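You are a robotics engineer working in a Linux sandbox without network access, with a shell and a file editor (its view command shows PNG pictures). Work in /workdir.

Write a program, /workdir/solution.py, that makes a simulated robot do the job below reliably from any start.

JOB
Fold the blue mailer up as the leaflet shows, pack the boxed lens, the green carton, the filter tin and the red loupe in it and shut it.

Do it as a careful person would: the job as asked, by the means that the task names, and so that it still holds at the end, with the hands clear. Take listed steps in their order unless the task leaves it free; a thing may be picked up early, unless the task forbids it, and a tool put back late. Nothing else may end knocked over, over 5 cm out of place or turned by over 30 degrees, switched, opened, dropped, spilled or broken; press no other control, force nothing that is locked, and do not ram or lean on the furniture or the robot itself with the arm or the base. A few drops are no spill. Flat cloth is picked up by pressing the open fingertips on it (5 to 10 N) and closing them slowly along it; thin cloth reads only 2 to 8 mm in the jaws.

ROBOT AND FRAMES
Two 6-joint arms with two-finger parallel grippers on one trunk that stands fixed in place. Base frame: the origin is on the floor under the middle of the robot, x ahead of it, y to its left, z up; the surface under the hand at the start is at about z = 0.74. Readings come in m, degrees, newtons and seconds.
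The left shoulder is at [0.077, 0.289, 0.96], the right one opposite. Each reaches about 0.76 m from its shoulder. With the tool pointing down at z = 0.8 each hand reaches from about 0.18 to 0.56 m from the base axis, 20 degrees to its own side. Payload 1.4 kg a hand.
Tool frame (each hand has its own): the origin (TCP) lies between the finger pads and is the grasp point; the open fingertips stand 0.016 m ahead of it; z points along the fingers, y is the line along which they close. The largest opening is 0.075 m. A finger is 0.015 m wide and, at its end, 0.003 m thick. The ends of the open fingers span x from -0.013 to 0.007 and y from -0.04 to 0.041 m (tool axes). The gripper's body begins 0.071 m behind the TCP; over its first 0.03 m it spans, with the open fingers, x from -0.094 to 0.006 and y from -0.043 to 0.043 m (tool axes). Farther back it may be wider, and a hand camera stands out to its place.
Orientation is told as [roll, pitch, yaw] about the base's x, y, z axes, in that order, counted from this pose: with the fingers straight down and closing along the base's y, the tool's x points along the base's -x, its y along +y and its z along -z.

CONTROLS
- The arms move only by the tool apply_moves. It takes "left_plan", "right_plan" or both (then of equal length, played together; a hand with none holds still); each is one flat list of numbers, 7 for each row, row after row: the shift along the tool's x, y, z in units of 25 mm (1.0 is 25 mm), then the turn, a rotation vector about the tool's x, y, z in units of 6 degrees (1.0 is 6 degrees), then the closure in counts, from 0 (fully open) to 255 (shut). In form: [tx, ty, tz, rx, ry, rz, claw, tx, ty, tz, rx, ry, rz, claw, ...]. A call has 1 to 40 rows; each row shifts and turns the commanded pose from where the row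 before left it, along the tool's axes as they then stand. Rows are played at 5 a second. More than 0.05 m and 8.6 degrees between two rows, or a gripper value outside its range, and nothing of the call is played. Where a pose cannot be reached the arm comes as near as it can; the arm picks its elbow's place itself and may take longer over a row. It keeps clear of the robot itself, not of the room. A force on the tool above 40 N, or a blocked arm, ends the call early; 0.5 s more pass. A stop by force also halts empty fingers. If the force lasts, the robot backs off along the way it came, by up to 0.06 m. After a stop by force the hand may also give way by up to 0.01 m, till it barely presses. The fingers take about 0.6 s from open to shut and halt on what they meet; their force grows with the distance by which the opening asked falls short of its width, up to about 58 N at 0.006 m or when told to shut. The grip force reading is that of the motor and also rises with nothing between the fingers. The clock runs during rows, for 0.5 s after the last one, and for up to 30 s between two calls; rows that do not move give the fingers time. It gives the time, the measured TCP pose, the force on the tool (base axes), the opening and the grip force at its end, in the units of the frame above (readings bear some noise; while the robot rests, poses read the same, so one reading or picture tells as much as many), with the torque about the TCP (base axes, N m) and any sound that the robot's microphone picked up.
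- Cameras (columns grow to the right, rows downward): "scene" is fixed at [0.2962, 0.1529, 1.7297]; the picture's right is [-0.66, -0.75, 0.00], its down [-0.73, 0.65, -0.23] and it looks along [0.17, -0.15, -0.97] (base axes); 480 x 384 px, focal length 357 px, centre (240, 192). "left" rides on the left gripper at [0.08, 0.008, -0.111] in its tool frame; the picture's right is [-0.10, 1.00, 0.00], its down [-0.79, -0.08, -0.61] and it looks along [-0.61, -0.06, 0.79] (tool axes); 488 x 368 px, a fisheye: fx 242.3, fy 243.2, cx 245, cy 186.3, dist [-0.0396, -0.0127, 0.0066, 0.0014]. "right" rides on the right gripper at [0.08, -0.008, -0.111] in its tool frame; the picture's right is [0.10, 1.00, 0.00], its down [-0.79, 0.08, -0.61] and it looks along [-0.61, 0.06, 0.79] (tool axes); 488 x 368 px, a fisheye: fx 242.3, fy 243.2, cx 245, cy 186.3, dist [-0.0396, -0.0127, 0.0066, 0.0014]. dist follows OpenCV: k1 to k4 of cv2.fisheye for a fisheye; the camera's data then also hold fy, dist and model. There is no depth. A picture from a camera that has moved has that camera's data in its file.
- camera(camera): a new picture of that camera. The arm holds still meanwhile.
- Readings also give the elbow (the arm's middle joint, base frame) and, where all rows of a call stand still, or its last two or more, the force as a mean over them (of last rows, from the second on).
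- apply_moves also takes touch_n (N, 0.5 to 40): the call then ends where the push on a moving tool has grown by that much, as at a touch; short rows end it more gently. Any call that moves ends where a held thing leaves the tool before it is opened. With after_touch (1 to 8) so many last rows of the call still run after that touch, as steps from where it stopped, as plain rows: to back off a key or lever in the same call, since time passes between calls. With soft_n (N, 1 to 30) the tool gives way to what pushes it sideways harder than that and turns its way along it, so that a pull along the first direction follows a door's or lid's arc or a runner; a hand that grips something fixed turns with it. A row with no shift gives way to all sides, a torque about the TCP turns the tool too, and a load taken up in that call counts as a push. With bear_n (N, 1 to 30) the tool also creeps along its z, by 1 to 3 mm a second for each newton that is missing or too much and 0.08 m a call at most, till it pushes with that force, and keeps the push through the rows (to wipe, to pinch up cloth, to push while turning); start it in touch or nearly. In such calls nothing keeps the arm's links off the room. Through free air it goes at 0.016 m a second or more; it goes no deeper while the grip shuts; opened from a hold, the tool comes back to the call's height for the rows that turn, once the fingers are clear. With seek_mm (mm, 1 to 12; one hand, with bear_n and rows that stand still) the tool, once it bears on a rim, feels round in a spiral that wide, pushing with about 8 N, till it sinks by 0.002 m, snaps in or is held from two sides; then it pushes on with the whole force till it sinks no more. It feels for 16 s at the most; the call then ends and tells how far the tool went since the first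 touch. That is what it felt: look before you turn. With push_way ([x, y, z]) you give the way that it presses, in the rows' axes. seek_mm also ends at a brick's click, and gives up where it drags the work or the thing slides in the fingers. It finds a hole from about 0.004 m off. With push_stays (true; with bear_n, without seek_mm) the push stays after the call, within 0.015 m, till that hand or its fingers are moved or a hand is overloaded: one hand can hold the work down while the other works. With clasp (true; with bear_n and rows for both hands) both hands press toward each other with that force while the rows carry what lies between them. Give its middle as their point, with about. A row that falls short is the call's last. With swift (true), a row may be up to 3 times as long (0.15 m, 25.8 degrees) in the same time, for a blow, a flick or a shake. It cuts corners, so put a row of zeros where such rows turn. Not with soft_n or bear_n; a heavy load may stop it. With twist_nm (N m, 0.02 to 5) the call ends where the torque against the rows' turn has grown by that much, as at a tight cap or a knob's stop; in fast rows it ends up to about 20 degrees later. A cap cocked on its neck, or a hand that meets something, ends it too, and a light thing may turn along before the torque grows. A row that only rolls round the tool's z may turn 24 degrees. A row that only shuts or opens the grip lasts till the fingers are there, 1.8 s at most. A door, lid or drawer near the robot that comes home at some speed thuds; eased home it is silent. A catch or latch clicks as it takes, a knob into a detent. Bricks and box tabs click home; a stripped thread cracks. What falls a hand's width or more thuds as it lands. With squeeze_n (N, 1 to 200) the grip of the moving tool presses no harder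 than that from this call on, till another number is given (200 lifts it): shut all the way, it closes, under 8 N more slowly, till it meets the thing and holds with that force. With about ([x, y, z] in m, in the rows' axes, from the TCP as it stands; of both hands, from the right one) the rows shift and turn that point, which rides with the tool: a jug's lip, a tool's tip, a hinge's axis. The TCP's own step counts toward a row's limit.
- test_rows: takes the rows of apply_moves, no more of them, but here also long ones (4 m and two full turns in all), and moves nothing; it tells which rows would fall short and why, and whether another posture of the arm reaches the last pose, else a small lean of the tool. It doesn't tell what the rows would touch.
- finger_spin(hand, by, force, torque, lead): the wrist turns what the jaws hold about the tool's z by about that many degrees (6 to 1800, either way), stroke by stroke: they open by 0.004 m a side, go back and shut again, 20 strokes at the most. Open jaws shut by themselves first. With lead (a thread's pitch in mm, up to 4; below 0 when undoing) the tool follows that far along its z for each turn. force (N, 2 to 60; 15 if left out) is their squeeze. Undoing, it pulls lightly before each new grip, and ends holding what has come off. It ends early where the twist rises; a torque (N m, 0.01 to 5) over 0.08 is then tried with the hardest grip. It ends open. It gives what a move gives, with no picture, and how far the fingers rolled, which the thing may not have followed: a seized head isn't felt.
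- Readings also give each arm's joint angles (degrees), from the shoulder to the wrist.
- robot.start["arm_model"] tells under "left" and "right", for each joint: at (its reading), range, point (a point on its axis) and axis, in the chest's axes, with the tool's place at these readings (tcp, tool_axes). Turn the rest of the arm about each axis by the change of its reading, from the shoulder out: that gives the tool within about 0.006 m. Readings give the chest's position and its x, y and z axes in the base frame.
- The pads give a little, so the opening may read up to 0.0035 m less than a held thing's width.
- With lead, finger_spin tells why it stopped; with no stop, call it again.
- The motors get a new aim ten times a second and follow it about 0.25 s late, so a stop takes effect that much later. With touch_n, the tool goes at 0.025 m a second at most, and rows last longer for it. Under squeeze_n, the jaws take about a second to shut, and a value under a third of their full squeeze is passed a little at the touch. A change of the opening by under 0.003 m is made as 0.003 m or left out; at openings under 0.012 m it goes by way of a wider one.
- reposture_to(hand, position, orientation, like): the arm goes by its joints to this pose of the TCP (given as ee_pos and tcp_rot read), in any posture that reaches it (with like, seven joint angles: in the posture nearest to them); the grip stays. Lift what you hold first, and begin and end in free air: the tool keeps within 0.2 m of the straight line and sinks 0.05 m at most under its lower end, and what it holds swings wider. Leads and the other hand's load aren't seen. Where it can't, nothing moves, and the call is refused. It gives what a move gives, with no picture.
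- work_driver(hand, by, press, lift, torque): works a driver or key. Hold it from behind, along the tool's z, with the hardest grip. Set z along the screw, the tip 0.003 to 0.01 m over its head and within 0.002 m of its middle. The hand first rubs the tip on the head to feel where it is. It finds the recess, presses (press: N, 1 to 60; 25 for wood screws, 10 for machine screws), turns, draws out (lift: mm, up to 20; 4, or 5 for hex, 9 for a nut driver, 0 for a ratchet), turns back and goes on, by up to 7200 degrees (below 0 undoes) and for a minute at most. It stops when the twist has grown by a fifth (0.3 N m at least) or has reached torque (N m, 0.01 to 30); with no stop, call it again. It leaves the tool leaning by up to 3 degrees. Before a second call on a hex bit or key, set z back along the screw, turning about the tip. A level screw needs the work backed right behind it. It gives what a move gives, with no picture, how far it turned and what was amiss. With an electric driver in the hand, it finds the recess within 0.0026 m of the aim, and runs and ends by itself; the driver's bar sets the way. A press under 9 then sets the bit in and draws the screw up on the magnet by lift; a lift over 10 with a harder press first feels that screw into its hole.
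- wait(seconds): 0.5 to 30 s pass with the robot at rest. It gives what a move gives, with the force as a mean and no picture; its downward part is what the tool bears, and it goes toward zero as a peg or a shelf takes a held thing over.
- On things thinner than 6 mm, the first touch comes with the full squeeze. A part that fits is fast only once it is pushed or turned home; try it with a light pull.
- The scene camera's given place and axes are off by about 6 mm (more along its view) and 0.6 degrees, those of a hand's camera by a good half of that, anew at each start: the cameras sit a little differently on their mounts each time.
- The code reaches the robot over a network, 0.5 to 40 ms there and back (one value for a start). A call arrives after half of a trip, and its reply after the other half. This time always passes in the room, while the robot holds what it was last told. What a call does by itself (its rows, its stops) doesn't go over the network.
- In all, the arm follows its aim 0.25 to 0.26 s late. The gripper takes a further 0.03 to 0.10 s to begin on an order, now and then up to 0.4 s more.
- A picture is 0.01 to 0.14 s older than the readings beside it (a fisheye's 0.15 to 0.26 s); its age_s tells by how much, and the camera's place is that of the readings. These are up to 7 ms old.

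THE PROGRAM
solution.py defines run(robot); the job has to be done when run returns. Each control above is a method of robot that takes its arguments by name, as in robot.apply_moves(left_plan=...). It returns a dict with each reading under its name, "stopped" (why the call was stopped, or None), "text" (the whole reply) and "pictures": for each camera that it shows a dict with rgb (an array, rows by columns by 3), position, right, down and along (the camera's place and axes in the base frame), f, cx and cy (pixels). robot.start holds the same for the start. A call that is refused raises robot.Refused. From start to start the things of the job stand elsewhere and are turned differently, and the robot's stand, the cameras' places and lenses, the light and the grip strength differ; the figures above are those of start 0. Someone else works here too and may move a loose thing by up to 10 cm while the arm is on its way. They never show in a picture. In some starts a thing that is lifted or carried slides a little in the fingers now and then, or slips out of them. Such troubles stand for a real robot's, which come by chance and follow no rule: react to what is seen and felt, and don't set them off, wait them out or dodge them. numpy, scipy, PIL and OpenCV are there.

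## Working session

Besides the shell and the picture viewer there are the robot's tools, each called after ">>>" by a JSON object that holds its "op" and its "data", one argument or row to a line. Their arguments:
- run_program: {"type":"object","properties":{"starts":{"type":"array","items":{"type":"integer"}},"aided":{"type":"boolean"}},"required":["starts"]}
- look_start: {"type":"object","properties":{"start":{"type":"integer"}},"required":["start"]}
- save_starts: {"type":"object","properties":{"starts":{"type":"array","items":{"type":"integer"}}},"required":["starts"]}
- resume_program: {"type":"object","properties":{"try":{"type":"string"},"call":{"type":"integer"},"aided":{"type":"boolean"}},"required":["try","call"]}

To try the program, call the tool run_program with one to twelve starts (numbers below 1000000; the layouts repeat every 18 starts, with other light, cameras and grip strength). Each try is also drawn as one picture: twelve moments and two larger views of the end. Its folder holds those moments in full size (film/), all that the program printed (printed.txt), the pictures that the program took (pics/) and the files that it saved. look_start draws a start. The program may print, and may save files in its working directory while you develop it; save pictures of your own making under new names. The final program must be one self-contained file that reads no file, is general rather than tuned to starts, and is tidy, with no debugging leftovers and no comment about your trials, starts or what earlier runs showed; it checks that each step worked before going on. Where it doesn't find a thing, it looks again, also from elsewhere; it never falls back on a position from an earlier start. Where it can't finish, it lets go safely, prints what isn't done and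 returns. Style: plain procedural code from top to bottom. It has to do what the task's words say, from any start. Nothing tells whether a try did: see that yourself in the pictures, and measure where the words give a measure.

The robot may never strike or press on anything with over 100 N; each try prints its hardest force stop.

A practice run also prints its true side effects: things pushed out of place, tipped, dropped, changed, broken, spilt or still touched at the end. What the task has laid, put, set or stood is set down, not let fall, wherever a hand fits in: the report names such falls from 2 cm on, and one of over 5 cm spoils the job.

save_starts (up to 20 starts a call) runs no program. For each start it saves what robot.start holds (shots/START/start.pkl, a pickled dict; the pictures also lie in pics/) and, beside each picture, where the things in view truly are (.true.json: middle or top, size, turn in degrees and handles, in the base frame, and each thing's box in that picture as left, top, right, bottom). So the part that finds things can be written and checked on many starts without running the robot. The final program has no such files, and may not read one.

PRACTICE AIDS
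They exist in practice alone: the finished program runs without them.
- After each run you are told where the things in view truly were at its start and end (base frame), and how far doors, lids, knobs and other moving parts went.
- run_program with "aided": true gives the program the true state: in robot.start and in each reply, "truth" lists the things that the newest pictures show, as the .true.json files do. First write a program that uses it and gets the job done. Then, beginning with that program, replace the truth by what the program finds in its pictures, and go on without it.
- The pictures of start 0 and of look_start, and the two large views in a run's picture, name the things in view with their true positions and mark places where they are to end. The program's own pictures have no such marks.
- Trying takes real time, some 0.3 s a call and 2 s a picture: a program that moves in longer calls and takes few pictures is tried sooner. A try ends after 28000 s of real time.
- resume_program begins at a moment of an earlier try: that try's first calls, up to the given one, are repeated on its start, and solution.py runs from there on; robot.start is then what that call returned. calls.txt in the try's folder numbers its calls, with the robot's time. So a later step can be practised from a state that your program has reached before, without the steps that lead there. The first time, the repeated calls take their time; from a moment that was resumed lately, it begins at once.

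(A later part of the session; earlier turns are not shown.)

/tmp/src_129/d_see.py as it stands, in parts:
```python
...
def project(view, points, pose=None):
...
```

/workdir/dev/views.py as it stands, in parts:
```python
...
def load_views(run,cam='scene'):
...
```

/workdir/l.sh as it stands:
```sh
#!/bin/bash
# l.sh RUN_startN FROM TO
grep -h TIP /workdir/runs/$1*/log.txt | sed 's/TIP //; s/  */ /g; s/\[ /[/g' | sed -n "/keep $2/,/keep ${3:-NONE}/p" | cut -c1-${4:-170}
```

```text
truly, at the end (base frame, m): blue mailer middle [0.396, 0.002, 0.741], turned -93.0 degrees; boxed lens middle [0.386, 0.4, 0.753], turned 149.0 degrees; blue mailer inside top [0.4, 0.002, 0.743], turned -93.0 degrees; green carton middle [0.397, 0.392, 0.778], turned -31.0 degrees; filter tin middle [0.444, -0.405, 0.75], turned 84.0 degrees; red loupe middle [0.27, -0.458, 0.754], turned -85.0 degrees; blue mailer left wall top middle [0.4, 0.092, 0.8], turned to 89.3 degrees (shut 90.0, open 0.0); blue mailer right wall top middle [0.392, -0.088, 0.8], turned to 88.8 degrees (shut 90.0, open 0.0); blue mailer left lid wing middle [0.437, 0.077, 0.858], turned to 103.4 degrees (shut 90.0, open 0.0); blue mailer left outer wall middle [0.401, 0.095, 0.771], turned to 89.5 degrees (shut 90.0, open 0.0); blue mailer right lid wing middle [0.43, -0.077, 0.858], turned to 103.4 degrees (shut 90.0, open 0.0); blue mailer left inner wall middle [0.4, 0.088, 0.771], turned to 90.0 degrees (shut 90.0, open 0.0); blue mailer right outer wall middle [0.392, -0.091, 0.771], turned to 89.5 degrees (shut 90.0, open 0.0); blue mailer right inner wall middle [0.392, -0.084, 0.771], turned to 90.5 degrees (shut 90.0, open 0.0); blue mailer tuck flap middle [0.428, 0.001, 0.913], turned to 90.8 degrees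 (shut 90.0, open 0.0); blue mailer front wall middle [0.338, 0.005, 0.77], turned to 90.5 degrees (shut 90.0, open 0.0)
truly, parts that move: blue mailer front wall turns from 90 (shut) to 0 (open) degrees: 0 at the start, 0 to 161.6 on the way, 90.5 at the end; blue mailer left front ear turns from 90 (shut) to 0 (open) degrees: -0 at the start, -78.9 to 170 on the way, 89.5 at the end; blue mailer left outer wall turns from 90 (shut) to 0 (open) degrees: -0 at the start, -0 to 90.6 on the way, 89.5 at the end; blue mailer right back ear turns from 90 (shut) to 0 (open) degrees: 0 at the start, -0.1 to 172 on the way, 89.5 at the end; blue mailer left wall top turns from 90 (shut) to 0 (open) degrees: 0 at the start, -0.1 to 99.3 on the way, 89.3 at the end; blue mailer right inner wall turns from 90 (shut) to 0 (open) degrees: 0 at the start, 0 to 110.1 on the way, 90.5 at the end; blue mailer right wall top turns from 90 (shut) to 0 (open) degrees: 0 at the start, -0.1 to 98.8 on the way, 88.8 at the end; blue mailer right front ear turns from 90 (shut) to 0 (open) degrees: -0 at the start, -78.9 to 169.5 on the way, 89.5 at the end
Trying to pack the boxed lens: the boxed lens is no longer where it was.
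Trying to pack the boxed lens: the boxed lens is no longer where it was.
Trying to pack the boxed lens: the boxed lens is no longer where it was.
Trying to pack the boxed lens: the boxed lens is no longer where it was.
Trying to pack the boxed lens: the boxed lens is no longer where it was.
Trying to pack the boxed lens: the boxed lens is not to be seen.

start 75: the program ran to its end; ended at 2238 s after 872 calls; force stops 0; side effects: none; picture: runs/129_start75/film.png
truly, at the start (base frame, m): blue mailer middle [0.401, 0.036, 0.741], turned -69.0 degrees; boxed lens middle [0.477, 0.282, 0.753], turned -70.0 degrees; blue mailer inside top [0.405, 0.037, 0.743], turned -69.0 degrees; green carton middle [0.352, 0.294, 0.751], turned 22.0 degrees; filter tin middle [0.354, -0.229, 0.75], turned 145.0 degrees; red loupe middle [0.66, -0.083, 0.754], turned -6.0 degrees; blue mailer right front ear middle [0.361, -0.104, 0.741], turned to -0.0 degrees (shut 90.0, open 0.0); blue mailer front wall middle [0.319, 0.005, 0.741], turned to 0.0 degrees (shut 90.0, open 0.0); blue mailer left front ear middle [0.279, 0.113, 0.741], turned to -0.0 degrees (shut 90.0, open 0.0); blue mailer right outer wall middle [0.444, -0.079, 0.741], turned to -0.0 degrees (shut 90.0, open 0.0); blue mailer left wall top middle [0.346, 0.18, 0.741], turned to 0.0 degrees (shut 90.0, open 0.0); blue mailer left outer wall middle [0.357, 0.15, 0.741], turned to -0.0 degrees (shut 90.0, open 0.0); blue mailer left inner wall middle [0.335, 0.21, 0.741], turned to 0.0 degrees (shut 90.0, open 0.0); blue mailer right wall top middle [0.456, -0.109, 0.741], turned to 0.0 degrees (shut 90.0, open 0.0); blue mailer right inner wall middle [0.467, -0.139, 0.741], turned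 to 0.0 degrees (shut 90.0, open 0.0); blue mailer left back ear middle [0.441, 0.175, 0.741], turned to 0.0 degrees (shut 90.0, open 0.0)
truly, at the end (base frame, m): blue mailer middle [0.409, 0.006, 0.741], turned -90.0 degrees; blue mailer left wall top middle [0.408, 0.096, 0.8], turned to 89.0 degrees (shut 90.0, open 0.0); blue mailer right wall top middle [0.409, -0.085, 0.8], turned to 88.7 degrees (shut 90.0, open 0.0); blue mailer left outer wall middle [0.408, 0.099, 0.771], turned to 89.5 degrees (shut 90.0, open 0.0); blue mailer right outer wall middle [0.409, -0.088, 0.771], turned to 89.5 degrees (shut 90.0, open 0.0); blue mailer left inner wall middle [0.408, 0.092, 0.771], turned to 90.3 degrees (shut 90.0, open 0.0); blue mailer left lid wing middle [0.408, 0.083, 0.776], turned to 103.2 degrees (shut 90.0, open 0.0); blue mailer front wall middle [0.349, 0.005, 0.77], turned to 89.5 degrees (shut 90.0, open 0.0); blue mailer tuck flap middle [0.356, 0.005, 0.769], turned to 96.5 degrees (shut 90.0, open 0.0); blue mailer lid middle [0.409, 0.006, 0.797], turned to 91.3 degrees (shut 90.0, open 0.0); blue mailer back wall middle [0.467, 0.006, 0.771], turned to 91.2 degrees (shut 90.0, open 0.0)
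truly, parts that move: blue mailer right front ear turns from 90 (shut) to 0 (open) degrees: -0 at the start, -76.8 to 168.8 on the way, 89.5 at the end; blue mailer front wall turns from 90 (shut) to 0 (open) degrees: 0 at the start, 0 to 161.4 on the way, 89.5 at the end; blue mailer left front ear turns from 90 (shut) to 0 (open) degrees: -0 at the start, -76.8 to 170.3 on the way, 89.5 at the end; blue mailer right outer wall turns from 90 (shut) to 0 (open) degrees: -0 at the start, -0 to 90.7 on the way, 89.5 at the end; blue mailer left wall top turns from 90 (shut) to 0 (open) degrees: 0 at the start, -0.2 to 98.9 on the way, 89 at the end; blue mailer left outer wall turns from 90 (shut) to 0 (open) degrees: -0 at the start, -0.1 to 90.9 on the way, 89.5 at the end; blue mailer left inner wall turns from 90 (shut) to 0 (open) degrees: 0 at the start, -0.2 to 110.8 on the way, 90.3 at the end; blue mailer right wall top turns from 90 (shut) to 0 (open) degrees: 0 at the start, -0.1 to 99 on the way, 88.7 at the end
Trying to clear the green carton away: the fingers have not caught the green carton squarely.
Pushing the mailer: a pose is out of the right arm's reach.
Trying to shut the lid: the lid has sprung up.

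start 76: the program ran to its end; ended at 1757 s after 778 calls; force stops 1, the hardest at 40 N; side effects: none; picture: runs/129_start76/film.png
truly, at the start (base frame, m): blue mailer middle [0.368, 0.029, 0.741], turned -2.0 degrees; boxed lens middle [0.557, 0.261, 0.753], turned -4.0 degrees; blue mailer inside top [0.368, 0.033, 0.743], turned -2.0 degrees; green carton middle [0.381, 0.359, 0.751], turned -169.0 degrees; filter tin middle [0.271, -0.317, 0.75], turned -48.0 degrees; red loupe middle [0.526, -0.381, 0.754], turned -46.0 degrees; blue mailer left back ear middle [0.255, 0.12, 0.741], turned to 0.0 degrees (shut 90.0, open 0.0); blue mailer back wall middle [0.371, 0.117, 0.741], turned to -0.0 degrees (shut 90.0, open 0.0); blue mailer left lid wing middle [0.271, 0.209, 0.741], turned to 0.0 degrees (shut 90.0, open 0.0); blue mailer lid middle [0.374, 0.204, 0.741], turned to -0.0 degrees (shut 90.0, open 0.0); blue mailer left outer wall middle [0.245, 0.034, 0.741], turned to -0.0 degrees (shut 90.0, open 0.0); blue mailer left wall top middle [0.213, 0.035, 0.741], turned to -0.0 degrees (shut 90.0, open 0.0); blue mailer left inner wall middle [0.181, 0.036, 0.741], turned to -0.0 degrees (shut 90.0, open 0.0); blue mailer tuck flap middle [0.377, 0.286, 0.741], turned to -0.0 degrees (shut 90.0, open 0.0); blue mailer right back ear middle [0.487, 0.111, 0.741], turned to 0.0 degrees (shut 90.0, open 0.0); blue mailer left front ear middle [0.248, -0.053, 0.741], turned to -0.0 degrees (shut 90.0, open 0.0)
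truly, at the end (base frame, m): blue mailer middle [0.401, 0.014, 0.741], turned -87.0 degrees; boxed lens middle [0.43, 0.042, 0.756], turned 2.0 degrees; blue mailer inside top [0.405, 0.014, 0.743], turned -87.0 degrees; green carton middle [0.43, -0.01, 0.754], turned 2.0 degrees; filter tin middle [0.372, 0.037, 0.753], turned 16.0 degrees; red loupe middle [0.377, -0.018, 0.757], turned 55.0 degrees; blue mailer left wall top middle [0.395, 0.104, 0.8], turned to 88.0 degrees (shut 90.0, open 0.0); blue mailer left outer wall middle [0.395, 0.107, 0.771], turned to 89.5 degrees (shut 90.0, open 0.0); blue mailer left inner wall middle [0.396, 0.1, 0.771], turned to 91.3 degrees (shut 90.0, open 0.0); blue mailer left lid wing middle [0.396, 0.091, 0.777], turned to 103.3 degrees (shut 90.0, open 0.0); blue mailer right wall top middle [0.406, -0.076, 0.8], turned to 85.2 degrees (shut 90.0, open 0.0); blue mailer right outer wall middle [0.406, -0.08, 0.771], turned to 89.5 degrees (shut 90.0, open 0.0); blue mailer right inner wall middle [0.406, -0.072, 0.772], turned to 94.1 degrees (shut 90.0, open 0.0); blue mailer lid middle [0.401, 0.014, 0.797], turned to 90.8 degrees (shut 90.0, open 0.0); blue mailer front wall middle [0.341, 0.01, 0.77], turned to 89.3 degrees (shut 90.0, open 0.0); blue mailer tuck flap middle [0.347, 0.011, 0.77], turned to 93.8 degrees (shut 90.0, open 0.0)
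truly, parts that move: blue mailer left back ear turns from 90 (shut) to 0 (open) degrees: 0 at the start, -0.1 to 172 on the way, 89.5 at the end; blue mailer back wall turns from 90 (shut) to 0 (open) degrees: -0 at the start, -0 to 132.9 on the way, 91.3 at the end; blue mailer left lid wing turns from 90 (shut) to 0 (open) degrees: 0 at the start, -0.9 to 172 on the way, 103.3 at the end; blue mailer lid turns from 90 (shut) to 0 (open) degrees: -0 at the start, -1.3 to 91.1 on the way, 90.8 at the end; blue mailer left outer wall turns from 90 (shut) to 0 (open) degrees: -0 at the start, -0 to 90.6 on the way, 89.5 at the end; blue mailer left wall top turns from 90 (shut) to 0 (open) degrees: -0 at the start, -0.2 to 99.2 on the way, 88 at the end; blue mailer left inner wall turns from 90 (shut) to 0 (open) degrees: -0 at the start, -0.2 to 110.1 on the way, 91.3 at the end; blue mailer tuck flap turns from 90 (shut) to 0 (open) degrees: -0 at the start, -0 to 172 on the way, 93.8 at the end
Trying to lock the right side: the right arm was stopped: stopped in row 1 (left hand): the force on the tool passed its limit at 40 N (the readings are from after the stop); the commanded pose is now the measured one.
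Trying to pack the filter tin: the right arm was stopped: stopped in row 8 (right hand): the held thing left the tool; the commanded pose is now the measured one.

start 77: the program ran to its end; ended at 1829 s after 795 calls; force stops 0; side effects: none; picture: runs/129_start77/film.png
truly, at the start (base frame, m): blue mailer middle [0.414, 0.017, 0.741], turned -122.0 degrees; boxed lens middle [0.407, 0.265, 0.753], turned -54.0 degrees; blue mailer inside top [0.417, 0.015, 0.743], turned -122.0 degrees; green carton middle [0.369, 0.436, 0.751], turned -39.0 degrees; filter tin middle [0.473, -0.269, 0.75], turned -14.0 degrees; red loupe middle [0.615, -0.27, 0.754], turned 93.0 degrees; blue mailer left front ear middle [0.401, 0.162, 0.741], turned to -0.0 degrees (shut 90.0, open 0.0); blue mailer front wall middle [0.339, 0.064, 0.741], turned to 0.0 degrees (shut 90.0, open 0.0); blue mailer left outer wall middle [0.478, 0.121, 0.741], turned to -0.0 degrees (shut 90.0, open 0.0); blue mailer left wall top middle [0.495, 0.149, 0.741], turned to 0.0 degrees (shut 90.0, open 0.0); blue mailer left inner wall middle [0.512, 0.176, 0.741], turned to 0.0 degrees (shut 90.0, open 0.0); blue mailer right front ear middle [0.279, -0.035, 0.741], turned to -0.0 degrees (shut 90.0, open 0.0); blue mailer right wall top middle [0.332, -0.114, 0.741], turned to 0.0 degrees (shut 90.0, open 0.0); blue mailer right outer wall middle [0.349, -0.087, 0.741], turned to -0.0 degrees (shut 90.0, open 0.0); blue mailer right inner wall middle [0.315, -0.141, 0.741], turned to 0.0 degrees (shut 90.0, open 0.0); blue mailer left back ear middle [0.548, 0.07, 0.741], turned to 0.0 degrees (shut 90.0, open 0.0)
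truly, at the end (base frame, m): blue mailer middle [0.395, 0.004, 0.741], turned -89.0 degrees; boxed lens middle [0.42, 0.033, 0.756], turned -1.0 degrees; blue mailer inside top [0.399, 0.004, 0.743], turned -89.0 degrees; green carton middle [0.422, -0.02, 0.754], turned -3.0 degrees; filter tin middle [0.37, 0.032, 0.753], turned 106.0 degrees; red loupe middle [0.372, -0.028, 0.757], turned -164.0 degrees; blue mailer right wall top middle [0.397, -0.086, 0.8], turned to 90.0 degrees (shut 90.0, open 0.0); blue mailer left wall top middle [0.393, 0.094, 0.8], turned to 88.9 degrees (shut 90.0, open 0.0); blue mailer right outer wall middle [0.397, -0.089, 0.771], turned to 89.5 degrees (shut 90.0, open 0.0); blue mailer left outer wall middle [0.393, 0.098, 0.771], turned to 89.5 degrees (shut 90.0, open 0.0); blue mailer right inner wall middle [0.397, -0.082, 0.771], turned to 89.3 degrees (shut 90.0, open 0.0); blue mailer left inner wall middle [0.393, 0.091, 0.771], turned to 90.4 degrees (shut 90.0, open 0.0); blue mailer right lid wing middle [0.396, -0.073, 0.776], turned to 103.0 degrees (shut 90.0, open 0.0); blue mailer left lid wing middle [0.393, 0.082, 0.776], turned to 101.0 degrees (shut 90.0, open 0.0); blue mailer front wall middle [0.336, 0.003, 0.77], turned to 89.4 degrees (shut 90.0, open 0.0); blue mailer lid middle [0.395, 0.004, 0.797], turned to 91.1 degrees (shut 90.0, open 0.0)
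truly, parts that move: blue mailer left front ear turns from 90 (shut) to 0 (open) degrees: -0 at the start, -78.9 to 170.9 on the way, 89.5 at the end; blue mailer front wall turns from 90 (shut) to 0 (open) degrees: 0 at the start, 0 to 161.7 on the way, 89.4 at the end; blue mailer left outer wall turns from 90 (shut) to 0 (open) degrees: -0 at the start, -0 to 90.6 on the way, 89.5 at the end; blue mailer left wall top turns from 90 (shut) to 0 (open) degrees: 0 at the start, 0 to 99.6 on the way, 88.9 at the end; blue mailer left inner wall turns from 90 (shut) to 0 (open) degrees: 0 at the start, 0 to 110.9 on the way, 90.4 at the end; blue mailer right front ear turns from 90 (shut) to 0 (open) degrees: -0 at the start, -78.9 to 170.3 on the way, 89.5 at the end; blue mailer right wall top turns from 90 (shut) to 0 (open) degrees: 0 at the start, -0.2 to 99.1 on the way, 90 at the end; blue mailer right outer wall turns from 90 (shut) to 0 (open) degrees: -0 at the start, -0.2 to 90.6 on the way, 89.5 at the end
Trying to clear the red loupe away: the fingers have not caught the red loupe squarely.

start 78: the program ran to its end; ended at 1715 s after 758 calls; force stops 0; side effects: none; picture: runs/129_start78/film.png
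truly, at the start (base frame, m): blue mailer middle [0.503, -0.042, 0.741], turned 75.0 degrees; boxed lens middle [0.471, 0.365, 0.753], turned 113.0 degrees; blue mailer inside top [0.499, -0.041, 0.743], turned 75.0 degrees; green carton middle [0.317, 0.204, 0.751], turned -113.0 degrees; filter tin middle [0.487, -0.36, 0.75], turned -159.0 degrees; red loupe middle [0.326, -0.361, 0.754], turned -73.0 degrees; blue mailer left back ear middle [0.389, -0.131, 0.741], turned to 0.0 degrees (shut 90.0, open 0.0); blue mailer left lid wing middle [0.307, -0.096, 0.741], turned to 0.0 degrees (shut 90.0, open 0.0); blue mailer left inner wall middle [0.455, -0.222, 0.741], turned to 0.0 degrees (shut 90.0, open 0.0); blue mailer left wall top middle [0.463, -0.191, 0.741], turned to 0.0 degrees (shut 90.0, open 0.0); blue mailer left outer wall middle [0.471, -0.16, 0.741], turned to -0.0 degrees (shut 90.0, open 0.0); blue mailer right lid wing middle [0.36, 0.103, 0.741], turned to 0.0 degrees (shut 90.0, open 0.0); blue mailer tuck flap middle [0.255, 0.025, 0.741], turned to -0.0 degrees (shut 90.0, open 0.0); blue mailer lid middle [0.334, 0.003, 0.741], turned to -0.0 degrees (shut 90.0, open 0.0); blue mailer back wall middle [0.418, -0.019, 0.741], turned to -0.0 degrees (shut 90.0, open 0.0); blue mailer right back ear middle [0.449, 0.093, 0.741], turned to 0.0 degrees (shut 90.0, open 0.0)
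truly, at the end (base frame, m): blue mailer middle [0.412, -0.004, 0.741], turned -93.0 degrees; boxed lens middle [0.442, 0.02, 0.756], turned 173.0 degrees; blue mailer inside top [0.416, -0.004, 0.743], turned -93.0 degrees; green carton middle [0.437, -0.034, 0.754], turned -5.0 degrees; filter tin middle [0.39, 0.024, 0.753], turned -82.0 degrees; red loupe middle [0.384, -0.033, 0.757], turned 5.0 degrees; blue mailer left wall top middle [0.417, 0.086, 0.8], turned to 87.8 degrees (shut 90.0, open 0.0); blue mailer right wall top middle [0.407, -0.094, 0.8], turned to 88.7 degrees (shut 90.0, open 0.0); blue mailer left outer wall middle [0.417, 0.089, 0.771], turned to 89.5 degrees (shut 90.0, open 0.0); blue mailer left inner wall middle [0.417, 0.082, 0.771], turned to 91.5 degrees (shut 90.0, open 0.0); blue mailer right outer wall middle [0.407, -0.098, 0.771], turned to 89.5 degrees (shut 90.0, open 0.0); blue mailer left lid wing middle [0.416, 0.073, 0.776], turned to 103.3 degrees (shut 90.0, open 0.0); blue mailer right inner wall middle [0.407, -0.09, 0.771], turned to 90.6 degrees (shut 90.0, open 0.0); blue mailer right lid wing middle [0.408, -0.081, 0.776], turned to 103.2 degrees (shut 90.0, open 0.0); blue mailer front wall middle [0.353, -0.001, 0.77], turned to 89.4 degrees (shut 90.0, open 0.0); blue mailer tuck flap middle [0.359, -0.001, 0.769], turned to 96.1 degrees (shut 90.0, open 0.0)
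truly, parts that move: blue mailer left back ear turns from 90 (shut) to 0 (open) degrees: 0 at the start, -0.2 to 172 on the way, 89.5 at the end; blue mailer left lid wing turns from 90 (shut) to 0 (open) degrees: 0 at the start, -1 to 172 on the way, 103.3 at the end; blue mailer left inner wall turns from 90 (shut) to 0 (open) degrees: 0 at the start, 0 to 111 on the way, 91.5 at the end; blue mailer left wall top turns from 90 (shut) to 0 (open) degrees: 0 at the start, 0 to 98.8 on the way, 87.8 at the end; blue mailer left outer wall turns from 90 (shut) to 0 (open) degrees: -0 at the start, -0 to 90.9 on the way, 89.5 at the end; blue mailer right lid wing turns from 90 (shut) to 0 (open) degrees: 0 at the start, -1 to 172 on the way, 103.2 at the end; blue mailer tuck flap turns from 90 (shut) to 0 (open) degrees: -0 at the start, -0 to 172 on the way, 96.1 at the end; blue mailer lid turns from 90 (shut) to 0 (open) degrees: -0 at the start, -1.1 to 91.3 on the way, 91.2 at the end

start 79: the program ran to its end; ended at 1961 s after 852 calls; force stops 0; side effects: none; picture: runs/129_start79/film.png
truly, at the start (base frame, m): blue mailer middle [0.346, -0.045, 0.741], turned -90.0 degrees; boxed lens middle [0.488, 0.225, 0.753], turned 117.0 degrees; blue mailer inside top [0.35, -0.045, 0.743], turned -90.0 degrees; green carton middle [0.392, 0.282, 0.751], turned 154.0 degrees; filter tin middle [0.4, -0.363, 0.75], turned -111.0 degrees; red loupe middle [0.481, -0.302, 0.754], turned 150.0 degrees; blue mailer left outer wall middle [0.347, 0.077, 0.741], turned to -0.0 degrees (shut 90.0, open 0.0); blue mailer left wall top middle [0.347, 0.11, 0.741], turned to 0.0 degrees (shut 90.0, open 0.0); blue mailer left inner wall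 middle [0.347, 0.141, 0.741], turned to 0.0 degrees (shut 90.0, open 0.0); blue mailer left front ear middle [0.26, 0.071, 0.741], turned to -0.0 degrees (shut 90.0, open 0.0); blue mailer right wall top middle [0.345, -0.2, 0.741], turned to 0.0 degrees (shut 90.0, open 0.0); blue mailer right inner wall middle [0.345, -0.232, 0.741], turned to 0.0 degrees (shut 90.0, open 0.0); blue mailer right outer wall middle [0.346, -0.168, 0.741], turned to -0.0 degrees (shut 90.0, open 0.0); blue mailer left back ear middle [0.433, 0.07, 0.741], turned to 0.0 degrees (shut 90.0, open 0.0); blue mailer right front ear middle [0.259, -0.161, 0.741], turned to -0.0 degrees (shut 90.0, open 0.0); blue mailer right back ear middle [0.432, -0.162, 0.741], turned to 0.0 degrees (shut 90.0, open 0.0)
truly, at the end (base frame, m): blue mailer middle [0.404, 0.019, 0.741], turned -88.0 degrees; boxed lens middle [0.433, 0.046, 0.756], turned -179.0 degrees; blue mailer inside top [0.408, 0.019, 0.743], turned -88.0 degrees; green carton middle [0.432, -0.006, 0.754], turned -179.0 degrees; filter tin middle [0.381, 0.045, 0.753], turned -31.0 degrees; red loupe middle [0.384, -0.012, 0.757], turned -167.0 degrees; blue mailer left wall top middle [0.401, 0.109, 0.8], turned to 88.2 degrees (shut 90.0, open 0.0); blue mailer left outer wall middle [0.401, 0.113, 0.771], turned to 89.5 degrees (shut 90.0, open 0.0); blue mailer left inner wall middle [0.401, 0.105, 0.771], turned to 91.1 degrees (shut 90.0, open 0.0); blue mailer left lid wing middle [0.401, 0.096, 0.776], turned to 103.2 degrees (shut 90.0, open 0.0); blue mailer right wall top middle [0.408, -0.071, 0.8], turned to 89.2 degrees (shut 90.0, open 0.0); blue mailer right outer wall middle [0.408, -0.074, 0.771], turned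 to 89.5 degrees (shut 90.0, open 0.0); blue mailer right inner wall middle [0.407, -0.067, 0.771], turned to 90.1 degrees (shut 90.0, open 0.0); blue mailer right lid wing middle [0.407, -0.058, 0.776], turned to 103.2 degrees (shut 90.0, open 0.0); blue mailer lid middle [0.405, 0.019, 0.797], turned to 91.2 degrees (shut 90.0, open 0.0); blue mailer front wall middle [0.345, 0.017, 0.77], turned to 89.4 degrees (shut 90.0, open 0.0)
truly, parts that move: blue mailer left outer wall turns from 90 (shut) to 0 (open) degrees: -0 at the start, -0 to 90.6 on the way, 89.5 at the end; blue mailer left wall top turns from 90 (shut) to 0 (open) degrees: 0 at the start, -0.1 to 99.4 on the way, 88.2 at the end; blue mailer left inner wall turns from 90 (shut) to 0 (open) degrees: 0 at the start, 0 to 111.2 on the way, 91.1 at the end; blue mailer left front ear turns from 90 (shut) to 0 (open) degrees: -0 at the start, -78.5 to 170.4 on the way, 89.5 at the end; blue mailer right wall top turns from 90 (shut) to 0 (open) degrees: 0 at the start, 0 to 99 on the way, 89.2 at the end; blue mailer right inner wall turns from 90 (shut) to 0 (open) degrees: 0 at the start, 0 to 107.7 on the way, 90.1 at the end; blue mailer right outer wall turns from 90 (shut) to 0 (open) degrees: -0 at the start, -0 to 90.7 on the way, 89.5 at the end; blue mailer left back ear turns from 90 (shut) to 0 (open) degrees: 0 at the start, 0 to 172 on the way, 89.5 at the end
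Pushing the mailer: a pose is out of the left arm's reach.
Trying to pack the green carton: the left arm was stopped: stopped in row 1 (left hand): the held thing left the tool; the commanded pose is now the measured one.
Trying to pack the green carton: the left arm was stopped: stopped in row 10 (left hand): the held thing left the tool; the commanded pose is now the measured one.

start 81: the program ran to its end; ended at 1900 s after 823 calls; force stops 1, the hardest at 51 N; side effects: none; picture: runs/129_start81/film.png
truly, at the start (base frame, m): blue mailer middle [0.343, 0.021, 0.741], turned -84.0 degrees; boxed lens middle [0.386, 0.372, 0.753], turned -152.0 degrees; blue mailer inside top [0.347, 0.021, 0.743], turned -84.0 degrees; green carton middle [0.425, 0.247, 0.751], turned -14.0 degrees; filter tin middle [0.482, -0.371, 0.75], turned 25.0 degrees; red loupe middle [0.402, -0.314, 0.754], turned -134.0 degrees; blue mailer left wall top middle [0.327, 0.175, 0.741], turned to 0.0 degrees (shut 90.0, open 0.0); blue mailer left outer wall middle [0.33, 0.143, 0.741], turned to -0.0 degrees (shut 90.0, open 0.0); blue mailer left inner wall middle [0.323, 0.207, 0.741], turned to 0.0 degrees (shut 90.0, open 0.0); blue mailer left back ear middle [0.417, 0.145, 0.741], turned to 0.0 degrees (shut 90.0, open 0.0); blue mailer left front ear middle [0.245, 0.127, 0.741], turned to -0.0 degrees (shut 90.0, open 0.0); blue mailer right outer wall middle [0.356, -0.101, 0.741], turned to -0.0 degrees (shut 90.0, open 0.0); blue mailer right front ear middle [0.269, -0.103, 0.741], turned to -0.0 degrees (shut 90.0, open 0.0); blue mailer right wall top middle [0.359, -0.133, 0.741], turned to 0.0 degrees (shut 90.0, open 0.0); blue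 mailer right inner wall middle [0.362, -0.165, 0.741], turned to 0.0 degrees (shut 90.0, open 0.0); blue mailer left lid wing middle [0.507, 0.142, 0.741], turned to 0.0 degrees (shut 90.0, open 0.0)
truly, at the end (base frame, m): blue mailer middle [0.395, 0.014, 0.741], turned -87.0 degrees; boxed lens middle [0.423, 0.041, 0.756], turned -177.0 degrees; blue mailer inside top [0.399, 0.014, 0.743], turned -87.0 degrees; green carton middle [0.424, -0.012, 0.754], turned 2.0 degrees; filter tin middle [0.371, 0.042, 0.753], turned 29.0 degrees; red loupe middle [0.371, -0.015, 0.757], turned 59.0 degrees; blue mailer left wall top middle [0.39, 0.104, 0.8], turned to 88.5 degrees (shut 90.0, open 0.0); blue mailer left outer wall middle [0.39, 0.107, 0.771], turned to 89.5 degrees (shut 90.0, open 0.0); blue mailer left inner wall middle [0.39, 0.1, 0.771], turned to 90.8 degrees (shut 90.0, open 0.0); blue mailer right wall top middle [0.4, -0.076, 0.8], turned to 90.1 degrees (shut 90.0, open 0.0); blue mailer left lid wing middle [0.391, 0.091, 0.776], turned to 101.9 degrees (shut 90.0, open 0.0); blue mailer right outer wall middle [0.4, -0.08, 0.771], turned to 89.5 degrees (shut 90.0, open 0.0); blue mailer right inner wall middle [0.399, -0.073, 0.771], turned to 89.2 degrees (shut 90.0, open 0.0); blue mailer right lid wing middle [0.399, -0.063, 0.776], turned to 103.2 degrees (shut 90.0, open 0.0); blue mailer lid middle [0.395, 0.014, 0.797], turned to 91.2 degrees (shut 90.0, open 0.0); blue mailer front wall middle [0.336, 0.01, 0.77], turned to 89.4 degrees (shut 90.0, open 0.0)
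truly, parts that move: blue mailer left wall top turns from 90 (shut) to 0 (open) degrees: 0 at the start, 0 to 98.8 on the way, 88.5 at the end; blue mailer left outer wall turns from 90 (shut) to 0 (open) degrees: -0 at the start, -0.1 to 90.6 on the way, 89.5 at the end; blue mailer left inner wall turns from 90 (shut) to 0 (open) degrees: 0 at the start, 0 to 111.1 on the way, 90.8 at the end; blue mailer left back ear turns from 90 (shut) to 0 (open) degrees: 0 at the start, 0 to 172 on the way, 89.5 at the end; blue mailer left front ear turns from 90 (shut) to 0 (open) degrees: -0 at the start, -75.3 to 169.6 on the way, 89.5 at the end; blue mailer right outer wall turns from 90 (shut) to 0 (open) degrees: -0 at the start, -0 to 90.5 on the way, 89.5 at the end; blue mailer right front ear turns from 90 (shut) to 0 (open) degrees: -0 at the start, -75.3 to 170.3 on the way, 89.5 at the end; blue mailer right wall top turns from 90 (shut) to 0 (open) degrees: 0 at the start, -0.1 to 99.1 on the way, 90.1 at the end
Trying to crease the front wall: a crease does not give way.
```

```bash
cd /workdir; ./l.sh 129_start74 FindLens SlideMailePlace | cut -c1-200 | head -42; echo ======; ./l.sh 129_start62 StraiMaile | cut -c1-200 | head -70
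```

```text
== keep FindLens call 156 
found (56, 34, 22) green carton 0.86 [0.207 0.213 167. ] err -1 -8 10
== keep FindCarto call 157 
found (45, 45, 20) filter tin 0.72 [0.3 -0.272 0. ] err 1 3 0
== keep FindTin call 158 
found (38, 38, 28) red loupe 0.96 [0.276 -0.453 0. ] err 1 2 0
== keep FindLoupe call 159 
park boxed lens 67.5 left 293 0 [0.39 0.4 0.742] -30
found close boxed lens 0.91 [0.408 0.304 113. ] err 1 -3 1
163 l grip [321 -144 7] F [0 -2 1] g35 o1 
164 l lifted [319 -146 56] F [0 -1 -1] g35 o1 
== keep ClearLens call 168 
park green carton 18.28384803458674 left 347 -30 [0.39 0.4 0.742] -30
found close green carton 0.71 [0.207 0.219 339. ] err -1 -2 2
172 l grip [135 -263 10] F [2 1 3] g33 o1 
173 l lifted [138 -250 56] F [0 0 -2] g33 o1 
== keep ClearCarto call 177 
park filter tin 50.63840716087059 right -60 0 [0.45 -0.4 0.741] 60
found close filter tin 0.94 [0.3 -0.274 0. ] err 1 1 0
181 r grip [213 98 5] F [-2 0 1] g44 o1 
182 r lifted [214 98 57] F [0 -1 -1] g44 o1 
== keep ClearTin call 186 
== keep ClearLoupe call 186 
off 9.4 0.341 -0.041 -124.965
lag [87.3 -32.4 -0. ] 1.9
lag [87.3 -32.4 -0. ] 1.9
189 l pushed [222 57 48] F [1 1 -1] g0 o2 X=370 Y=-53 yaw=-138
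seen 0.99 n0 x-2.6 y-2.9 yaw-0.1
off 7.5 0.37 -0.053 -137.283
lag [0.7 17.3 0. ] -0.6
lag [0.3 -0.2 0. ] -0.6
197 r pushed [265 26 46] F [0 0 0] g0 o1 X=359 Y=-42
resync right 2
seen 0.99 n0 x-2.3 y-2.8 yaw-0.2
off 7.3 0.36 -0.041 -136.248
lag [28. -27. -0.] 2.0
lag [28.2 -26.6 -0. ] 4.3
207 l pushed [29 78 46] F [-1 1 0] g0 o1 X=384 Y=-75 yaw=-141
seen 1.00 n0 x-2.7 y-3.3 yaw+0.1
off 7.8 0.384 -0.075 -140.79
lag [-7.9 8.5 -0. ] 1.5
lag [-0.7 -0.5 -0. ] 1.5
======
== keep StraiMaile call 683 
boxed lens 45.6 left -30 44.0
found close boxed lens 0.87 [0.386 0.396 149. ] err 0 2 -0
687 l grip [388 -35 4] F [0 -1 0] g35 o1 
688 l lifted [395 -43 55] F [0 0 -1] g35 o1 
ODD 691 stopped in row 16 (left hand): the held thing left the tool; the commanded pose is now the measured one
retry PackLens call 691: the left arm was stopped: stopped in row 16 (left hand): the held thing left the tool; the commanded pose is now the measured one | send:107 < se
seen 0.85 n0 x+0.1 y-0.4 yaw+0.1
found (52, 36, 27) boxed lens 0.38 [0.702 -0.359 321. ] err 321 -397 -41
found (52, 36, 27) boxed lens 0.33 [0.383 0.039 184. ] err 2 0 2
found (52, 36, 27) boxed lens 0.11 [0.472 0.423 208. ] err 91 384 26
found (52, 36, 27) boxed lens 0.38 [0.702 -0.359 321. ] err 321 -397 -41
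found (52, 36, 27) boxed lens 0.38 [0.702 -0.359 321. ] err 321 -397 -41
found (52, 36, 27) boxed lens 0.13 [0.468 0.418 208. ] err 88 380 26
found (52, 36, 27) boxed lens 0.38 [0.702 -0.359 321. ] err 321 -397 -41
found (52, 36, 27) boxed lens 0.07 [0.516 0.37 28. ] err 136 332 26
found (52, 36, 27) boxed lens 0.38 [0.702 -0.359 321. ] err 321 -397 -41
found (52, 36, 27) boxed lens 0.05 [0.391 0.092 -1. ] err 11 54 -3
found (52, 27, 36) boxed lens 0.50 [0.281 0.506 304. ] err -99 467 -58
found (52, 27, 36) boxed lens 0.54 [0.697 0.005 219. ] err 317 -34 37
found (52, 36, 27) boxed lens 0.38 [0.702 -0.359 321. ] err 321 -397 -41
found (52, 36, 27) boxed lens 0.19 [0.205 -0.296 300. ] err -175 -334 -62
found (52, 36, 27) boxed lens 0.38 [0.702 -0.359 321. ] err 321 -397 -41
found (52, 27, 36) boxed lens 0.52 [0.704 0. 61. ] err 324 -38 59
found (52, 27, 36) boxed lens 0.49 [0.709 0.009 77. ] err 328 -29 75
found (52, 27, 36) boxed lens 0.23 [0.201 -0.561 300. ] err -179 -600 -62
found (52, 36, 27) boxed lens 0.21 [0.286 -0.719 141. ] err -94 -757 -41
found (52, 36, 27) boxed lens 0.38 [0.702 -0.359 321. ] err 321 -397 -41
found (52, 27, 36) boxed lens 0.45 [0.713 -0.369 6. ] err 332 -407 4
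found (52, 36, 27) boxed lens 0.38 [0.702 -0.359 321. ] err 321 -397 -41
found (52, 36, 27) boxed lens 0.12 [0.386 0.038 186. ] err 5 -1 4
retry PackLens call 734: the boxed lens is not to be seen | demand:31 < demand:10 < find_item:66 < pack:219 l:[1. -50. 111.] g75 r:[372. -102. 170.] g75 
seen 0.85 n0 x-0.9 y-0.0 yaw-0.3
found (52, 36, 27) boxed lens 0.38 [0.702 -0.359 321. ] err 321 -397 -41
found (52, 36, 27) boxed lens 0.33 [0.383 0.039 184. ] err 2 1 2
found (52, 36, 27) boxed lens 0.39 [0.702 -0.359 321. ] err 321 -397 -41
found (52, 36, 27) boxed lens 0.38 [0.702 -0.359 321. ] err 321 -397 -41
found (52, 27, 36) boxed lens 0.45 [0.698 -0.37 186. ] err 318 -408 4
found (52, 36, 27) boxed lens 0.38 [0.702 -0.359 321. ] err 322 -397 -41
found (52, 27, 36) boxed lens 0.52 [0.702 0.002 61. ] err 322 -36 59
found (52, 36, 27) boxed lens 0.38 [0.702 -0.359 321. ] err 321 -397 -41
found (52, 27, 36) boxed lens 0.23 [0.202 -0.562 300. ] err -178 -601 -62
found (52, 36, 27) boxed lens 0.21 [0.288 -0.722 141. ] err -92 -760 -41
found (52, 36, 27) boxed lens 0.38 [0.702 -0.359 321. ] err 321 -397 -41
found (52, 27, 36) boxed lens 0.17 [0.497 -0.181 270. ] err 116 -219 88
found (52, 36, 27) boxed lens 0.38 [0.702 -0.359 321. ] err 321 -397 -41
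found (52, 36, 27) boxed lens 0.52 [0.705 0. 305. ] err 325 -38 -57
found (52, 27, 36) boxed lens 0.49 [0.528 0.527 336. ] err 148 488 -26
found (52, 36, 27) boxed lens 0.05 [0.392 0.092 -1. ] err 12 54 -3
found (52, 27, 36) boxed lens 0.49 [0.287 0.502 304. ] err -94 463 -58
found (52, 36, 27) boxed lens 0.07 [0.515 0.372 28. ] err 134 334 26
found (52, 36, 27) boxed lens 0.38 [0.702 -0.359 321. ] err 321 -397 -41
found (52, 36, 27) boxed lens 0.12 [0.467 0.42 209. ] err 87 382 27
found (52, 36, 27) boxed lens 0.38 [0.702 -0.359 321. ] err 321 -397 -41
found (52, 36, 27) boxed lens 0.12 [0.386 0.038 184. ] err 5 -0 2
retry PackLens call 773: the boxed lens is not to be seen | demand:31 < demand:10 < find_item:66 < pack:219 l:[1. -51. 108.] g75 r:[372. -105. 169.] g75 
seen 0.86 n0 x-0.3 y-1.1 yaw-0.1
found (52, 36, 27) boxed lens 0.38 [0.702 -0.359 321. ] err 322 -397 -41
found (52, 36, 27) boxed lens 0.31 [0.383 0.039 184. ] err 2 1 2
found (52, 36, 27) boxed lens 0.38 [0.702 -0.359 321. ] err 321 -397 -41
found (52, 36, 27) boxed lens 0.38 [0.702 -0.359 321. ] err 321 -397 -41
found (52, 27, 36) boxed lens 0.45 [0.703 -0.37 186. ] err 322 -408 4
found (52, 36, 27) boxed lens 0.38 [0.702 -0.359 321. ] err 321 -397 -41
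found (52, 27, 36) boxed lens 0.53 [0.705 0.005 61. ] err 324 -34 59
found (52, 27, 36) boxed lens 0.48 [0.709 0.009 77. ] err 328 -29 75
found (52, 27, 36) boxed lens 0.22 [0.201 -0.563 300. ] err -179 -601 -62
found (52, 36, 27) boxed lens 0.21 [0.284 -0.721 141. ] err -96 -760 -41
found (52, 36, 27) boxed lens 0.38 [0.702 -0.359 321. ] err 321 -397 -41
found (52, 36, 27) boxed lens 0.20 [0.205 -0.303 300. ] err -175 -341 -62
found (52, 36, 27) boxed lens 0.38 [0.702 -0.359 321. ] err 321 -397 -41
```

```bash
cd /workdir && cat src/d_spot.py; ls runs/129_start62/pics | grep png | tail -100 | head -24 | tr '\n' ' '; sed -n 689,735p runs/129_start62/calls.txt | cut -c1-60 | tr '\n' ';'
```

```text
# ---------------------------------------------------------------- seeing the things

FINE = 0.0005       # m to a pixel in the drawings of the things


def tints(colours):
    """Colours (multiples of the table's) in a form that is zero for the table and cares little about shade."""
    logs = np.log((np.float32(colours) + 0.15) / 1.15)
    light = logs.mean(-1, keepdims=True)
    return logs - light + 0.65 * np.maximum(light, 0.3 * light)


def tinted(view, points):
    """The tints at these points, but zero where they are hidden or show the card."""
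    card = cv2.dilate(paint(view.rgb.shape, card_loops(view, world.box)), np.ones((7, 7))) * np.clip(view.votes + 0.7, 0, 1)
    pixels = project(view, points)
    colours = tints(sample(view.rgb, pixels, 0) / table_colour(view))
    unlike = np.clip(np.abs(colours @ np.float32([-0.45, 1, -0.55])) / 0.12 - 1, 0, 1)      # greener or redder than the card's blue
    return colours * (in_sight(view, points) * (1 - sample(card, pixels, 0) * (1 - unlike)))[..., None]


def draw_item(shape, yaw, eye, blur):
    """The thing's tints on the plane of its top, as seen from this eye over its foot, and how much each spot counts."""
    picture, covers, height = np.ones((201, 201, 3), np.float32), [], shape.size[2] / 1000
    for points, colour in shape.layers:
        points = points @ rot(Z, yaw).T
        flat = eye + (points - eye) * (eye[2] - height) / (eye[2] - points[:, 2:])
        covers.append(paint(picture.shape, [cv2.convexHull(np.float32(flat[:, 1::-1] / FINE + 100))[:, 0]]))
        picture += covers[-1][..., None] * (np.float32(colour) - picture)
    near = np.minimum(8 * cv2.GaussianBlur(covers[1], (0, 0), 8), 1)
    return tints(cv2.GaussianBlur(picture, (0, 0), blur / FINE)), near * (1 - 0.6 * (covers[0] - covers[1]).clip(0))


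def match_item(view, shape, middle, reach, coarse, yaws):
    """The best fit of the thing within this reach of the middle: how much of its looks is there, its x, y and yaw."""
    best = (-np.inf,)
    half, pitch, eye = 100 // coarse, FINE * coarse, view.t - [*middle, TABLE]
    xs, ys = (at + pitch * np.arange(-int(far / pitch) - half, int(far / pitch) + half + 1) for at, far in zip(middle, reach))
    grid = np.dstack([*np.meshgrid(xs, ys, indexing="ij"), np.full((len(xs), len(ys)), TABLE + shape.size[2] / 1000)])
    seen = cv2.GaussianBlur(tinted(view, grid), (0, 0), 0.0012 / pitch)
    blur = np.hypot(0.0012, 0.85 * np.linalg.norm(eye) / view.focal[0])
    for yaw in [0] if shape.round else yaws:
        drawn, weight = (a[::coarse, ::coarse] for a in draw_item(shape, yaw, eye, blur))
        drawn -= np.average(drawn.mean(2), weights=weight)
        common, power, shade = (cv2.matchTemplate(a, b.copy(), cv2.TM_CCORR) for a, b in (
            (seen, drawn * weight[..., None]), ((seen ** 2).sum(2), weight), (seen.sum(2), weight)))
        strength = common / ((drawn ** 2).sum(2) * weight).sum()
        fits = common * np.abs(strength) / (power - shade ** 2 / (3 * weight.sum()) + 1e-3)
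        fits *= np.minimum(np.minimum(np.abs(strength) / 0.8, 1), 1.6 / np.maximum(strength, 1))
        best = max(best, (fits.max(), *grid[half:-half, half:-half].reshape(-1, 3)[fits.argmax(), :2], yaw))
    return best


def spot_item(view, shape, middle=None, reach=None):
    """Where the picture shows the thing, by default anywhere on the table: how well, and its x, y and yaw."""
    if middle is None:
        return max(spot_item(view, shape, (world.far - 0.235, y), (0.255, 0.135)) for y in (-0.41, -0.14, 0.13, 0.4))
    fit = match_item(view, shape, middle, reach, 4, range(0, 360, 10))
    for far, coarse, turns in ((0.01, 2, range(-12, 13, 4)), (0.003, 1, range(-3, 4))):
        fit = match_item(view, shape, fit[1:3], (far, far), coarse, [fit[3] + turn for turn in turns])
    return fit[0], fit[1:]
739_left.png 742_left.png 756_left.png 758_scene.png 760_left.png 761_scene.png 762_scene.png 764_left.png 765_scene.png 767_left.png 768_scene.png 770_left.png 771_scene.png 773_left.png 774_scene.png 777_right.png 778_scene.png 780_right.png 781_scene.png 783_right.png 785_right.png 786_scene.png 788_right.png 789_scene.png 689 1425.5 s apply_moves;690 1426.5 s apply_moves;691 1430.7 s apply_moves;692 1432.0 s apply_moves;693 1436.5 s apply_moves;694 1437.9 s apply_moves;695 1443.8 s apply_moves;696 1444.8 s apply_moves;697 1447.9 s apply_moves;698 1447.9 s camera;699 1451.1 s apply_moves;700 1451.3 s camera;701 1464.3 s apply_moves;702 1464.3 s camera;703 1466.4 s camera;704 1476.2 s camera;705 1487.0 s apply_moves;706 1487.0 s camera;707 1488.8 s camera;708 1501.4 s apply_moves;709 1501.4 s camera;710 1503.1 s camera;711 1515.9 s apply_moves;712 1515.9 s camera;713 1517.7 s camera;714 1531.5 s apply_moves;715 1531.5 s camera;716 1533.7 s camera;717 1550.6 s apply_moves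;718 1554.6 s apply_moves;719 1554.6 s camera;720 1557.1 s camera;721 1570.7 s apply_moves;722 1570.7 s camera;723 1573.0 s camera;724 1585.8 s apply_moves;725 1585.8 s camera;726 1591.3 s apply_moves;727 1591.3 s camera;728 1592.9 s camera;729 1605.3 s apply_moves;730 1605.3 s camera;731 1607.1 s camera;732 1618.6 s apply_moves;733 1624.4 s apply_moves;734 1624.4 s camera;735 1626.8 s apply_moves;
```

```bash
cd /workdir && ls runs/129_start62/pics | grep png | awk -F_ '$1>=690 && $1<=760' | tr '\n' ' '; cat dev/views.py; cat src/b_blank.py | sed -n 78,122p
```

```text
736_left.png 739_left.png 742_left.png 756_left.png 758_scene.png 760_left.png exec(open('/workdir/dev/h.py').read())
def load_views(run,cam='scene'):
    out=[]
    for p in pickle.load(open(glob.glob(f'/workdir/runs/{run}/pics.pkl')[0],'rb')):
        if 'view' not in p or (cam and p['cam'] not in cam): continue
        v=SimpleNamespace(**p['view']);v.rgb=cv2.GaussianBlur(np.float32(p['pic']['rgb']),(0,0),.6);sh=v.rgb.shape[:2]
        v.free=np.float32(np.unpackbits(p['free'])[:sh[0]*sh[1]].reshape(sh));v.blue=(v.rgb[...,2]-v.rgb[...,0])/(v.rgb.sum(2)+30)
        if p['cam']=='scene': v.votes=blue_votes(v)
        v.tag,v.n,v.cam,v.prior,v.items,v.raw=p['tag'],p['n'],p['cam'],p['box'],p['items'],p['pic']['rgb'];v.truth=v.true_items=None;v.reply=p['reply']
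        if p['gauge'] and p['truth']:
            world.gauge=p['gauge'];D.truth=p['all'];D.fresh={t['name'].replace('blue mailer ','') for t in p['truth']};v.truth=truth_box();v.fresh=D.fresh
            v.true_items={n:to_mine(*D.truth[n]['centre'][:2],D.truth[n]['yaw']) for n in ITEMS if n in D.truth}
        out.append(v)
    return out
def crop(v,box,k=4,r=85):
    c=np.int32(project(v,np.array([v.truth['x'],v.truth['y'],.78])));o=overlay(v,box,k=k) if box else cv2.resize(v.raw,None,fx=k,fy=k,interpolation=cv2.INTER_CUBIC)
    o=np.pad(o,((r*k,r*k),(r*k,r*k),(0,0)));return o[c[1]*k:(c[1]+2*r)*k,c[0]*k:(c[0]+2*r)*k]
def make_shape(size, sides, *top):
    """A thing's length, width and height (mm), the colour of its sides, and shapes on top with their colours.

    Colours are multiples of the table's.
    """
    round_ = size[0] == size[1]
    foot = disc(size[0], 0) if round_ else patch(*size[:2], 0)
    return SimpleNamespace(size=size, round=round_, outline=foot[:, :2], layers=[(np.vstack([foot, top[0][0]]), sides), *top])


def tumbled(shape, *sizes):
    """The looks of a box upright, and with one of its plain faces up."""
    return [shape, *(make_shape(size, shape.layers[0][1], (patch(*size), shape.layers[1][1])) for size in sizes)]


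# For each thing its place in the mailer (mm to the left and to the back), and its shapes: upright, then as it may lie after a fall.
ITEMS = {
    "boxed lens": SimpleNamespace(place=(27, 31), shapes=tumbled(
        make_shape((52, 36, 27), (1.0, 0.95, 0.9), (patch(52, 36, 27), (1.65, 1.6, 1.5)),
                   (patch(52, 7, 27, 0, 14.5), (0.4, 1.0, 0.97)), (patch(24, 17, 27, 11, -2.5), (1.35, 1.3, 1.25)),
                   (disc(16, 27, -14, -2), (0.25, 0.25, 0.3)), (disc(10, 27, -14, -2), (0.85, 0.8, 1.35))),
        (52, 36, 27), (52, 27, 36))),
    "green carton": SimpleNamespace(place=(-26, 30), shapes=tumbled(
        make_shape((56, 34, 22), (0.2, 0.68, 0.28), (patch(56, 34, 22), (0.43, 1.25, 0.6)),
                   (patch(48, 6, 22, 0, 5), (1.05, 1.6, 1.1)), (patch(32, 6, 22, 0, -9), (0.8, 1.4, 0.9))),
        (56, 34, 22), (56, 22, 34))),
    "filter tin": SimpleNamespace(place=(29, -20), shapes=[
        make_shape((45, 45, 20), (0.9, 0.9, 0.9), (disc(45, 20), (1.3, 1.3, 1.3)), (disc(36, 20), (1.7, 0.88, 0.36))),
        make_shape((45, 45, 20), (0.9, 0.9, 0.9), (disc(45, 20), (1.3, 1.3, 1.3)))]),
    "red loupe": SimpleNamespace(place=(-29, -21), shapes=[
        make_shape((38, 38, 28), (0.9, 0.35, 0.35), (disc(31, 28), (1.4, 0.42, 0.45)), (disc(21, 28), (0.75, 0.76, 1.25))),
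        make_shape((38, 38, 28), (0.9, 0.35, 0.35), (disc(38, 28), (1.2, 0.35, 0.35)), (disc(32, 28), (0.6, 0.2, 0.2))),
        make_shape((28, 35, 35), (0.8, 0.8, 0.8), (lying(disc(38, 0), disc(28, 28)), (1.2, 0.35, 0.33)),
                   (lying(disc(31, 20), disc(31, 27)), (0.4, 0.35, 0.35)))]),
}


def item_points(name):
    """Points on the rim and the top of a thing."""
    shape, (x, y, yaw) = world.shapes[name], world.items[name]
    rim = np.vstack(np.linspace(shape.outline, np.roll(shape.outline, 1, 0), 2 if shape.round else 8))
    layers = [np.c_[rim * share, np.full(len(rim), shape.size[2] * height / 1000)] for share, height in ((1, 0.4), (1, 1), (0.4, 1))]
    return np.vstack(layers) @ rot(Z, yaw).T + [x, y, TABLE]
```

```bash
cd /workdir && cat > /tmp/v1.py <<'E'
exec(open('/workdir/dev/views.py').read())
vs=[v for v in load_views('129_start62',None) if 695<=v.n<=736]
print([(v.n,v.cam) for v in vs])
a=[v for v in vs if v.n in(703,707,713,734)]
ims=[]
for v in a:
    c=np.int32(project(v,np.array([0.40,0.01,.77])));r=60 if v.cam=='scene' else 150
    o=np.pad(v.raw,((r,r),(r,r),(0,0)))[max(c[1],0):c[1]+2*r,max(c[0],0):c[0]+2*r]
    ims.append(cv2.resize(o,(480,480),interpolation=cv2.INTER_CUBIC) if o.size else np.zeros((480,480,3),np.uint8))
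cv2.imwrite('/tmp/a.png',np.vstack([np.hstack(ims[:2]),np.hstack(ims[2:])])[...,::-1])
E
python3 /tmp/v1.py
```

```text
[(698, 'left'), (700, 'scene'), (702, 'left'), (703, 'scene'), (704, 'scene'), (706, 'left'), (707, 'scene'), (709, 'left'), (710, 'scene'), (712, 'left'), (713, 'scene'), (715, 'left'), (716, 'scene'), (719, 'right'), (720, 'scene'), (722, 'right'), (723, 'scene'), (725, 'right'), (727, 'right'), (728, 'scene'), (730, 'right'), (731, 'scene'), (734, 'left')]
```

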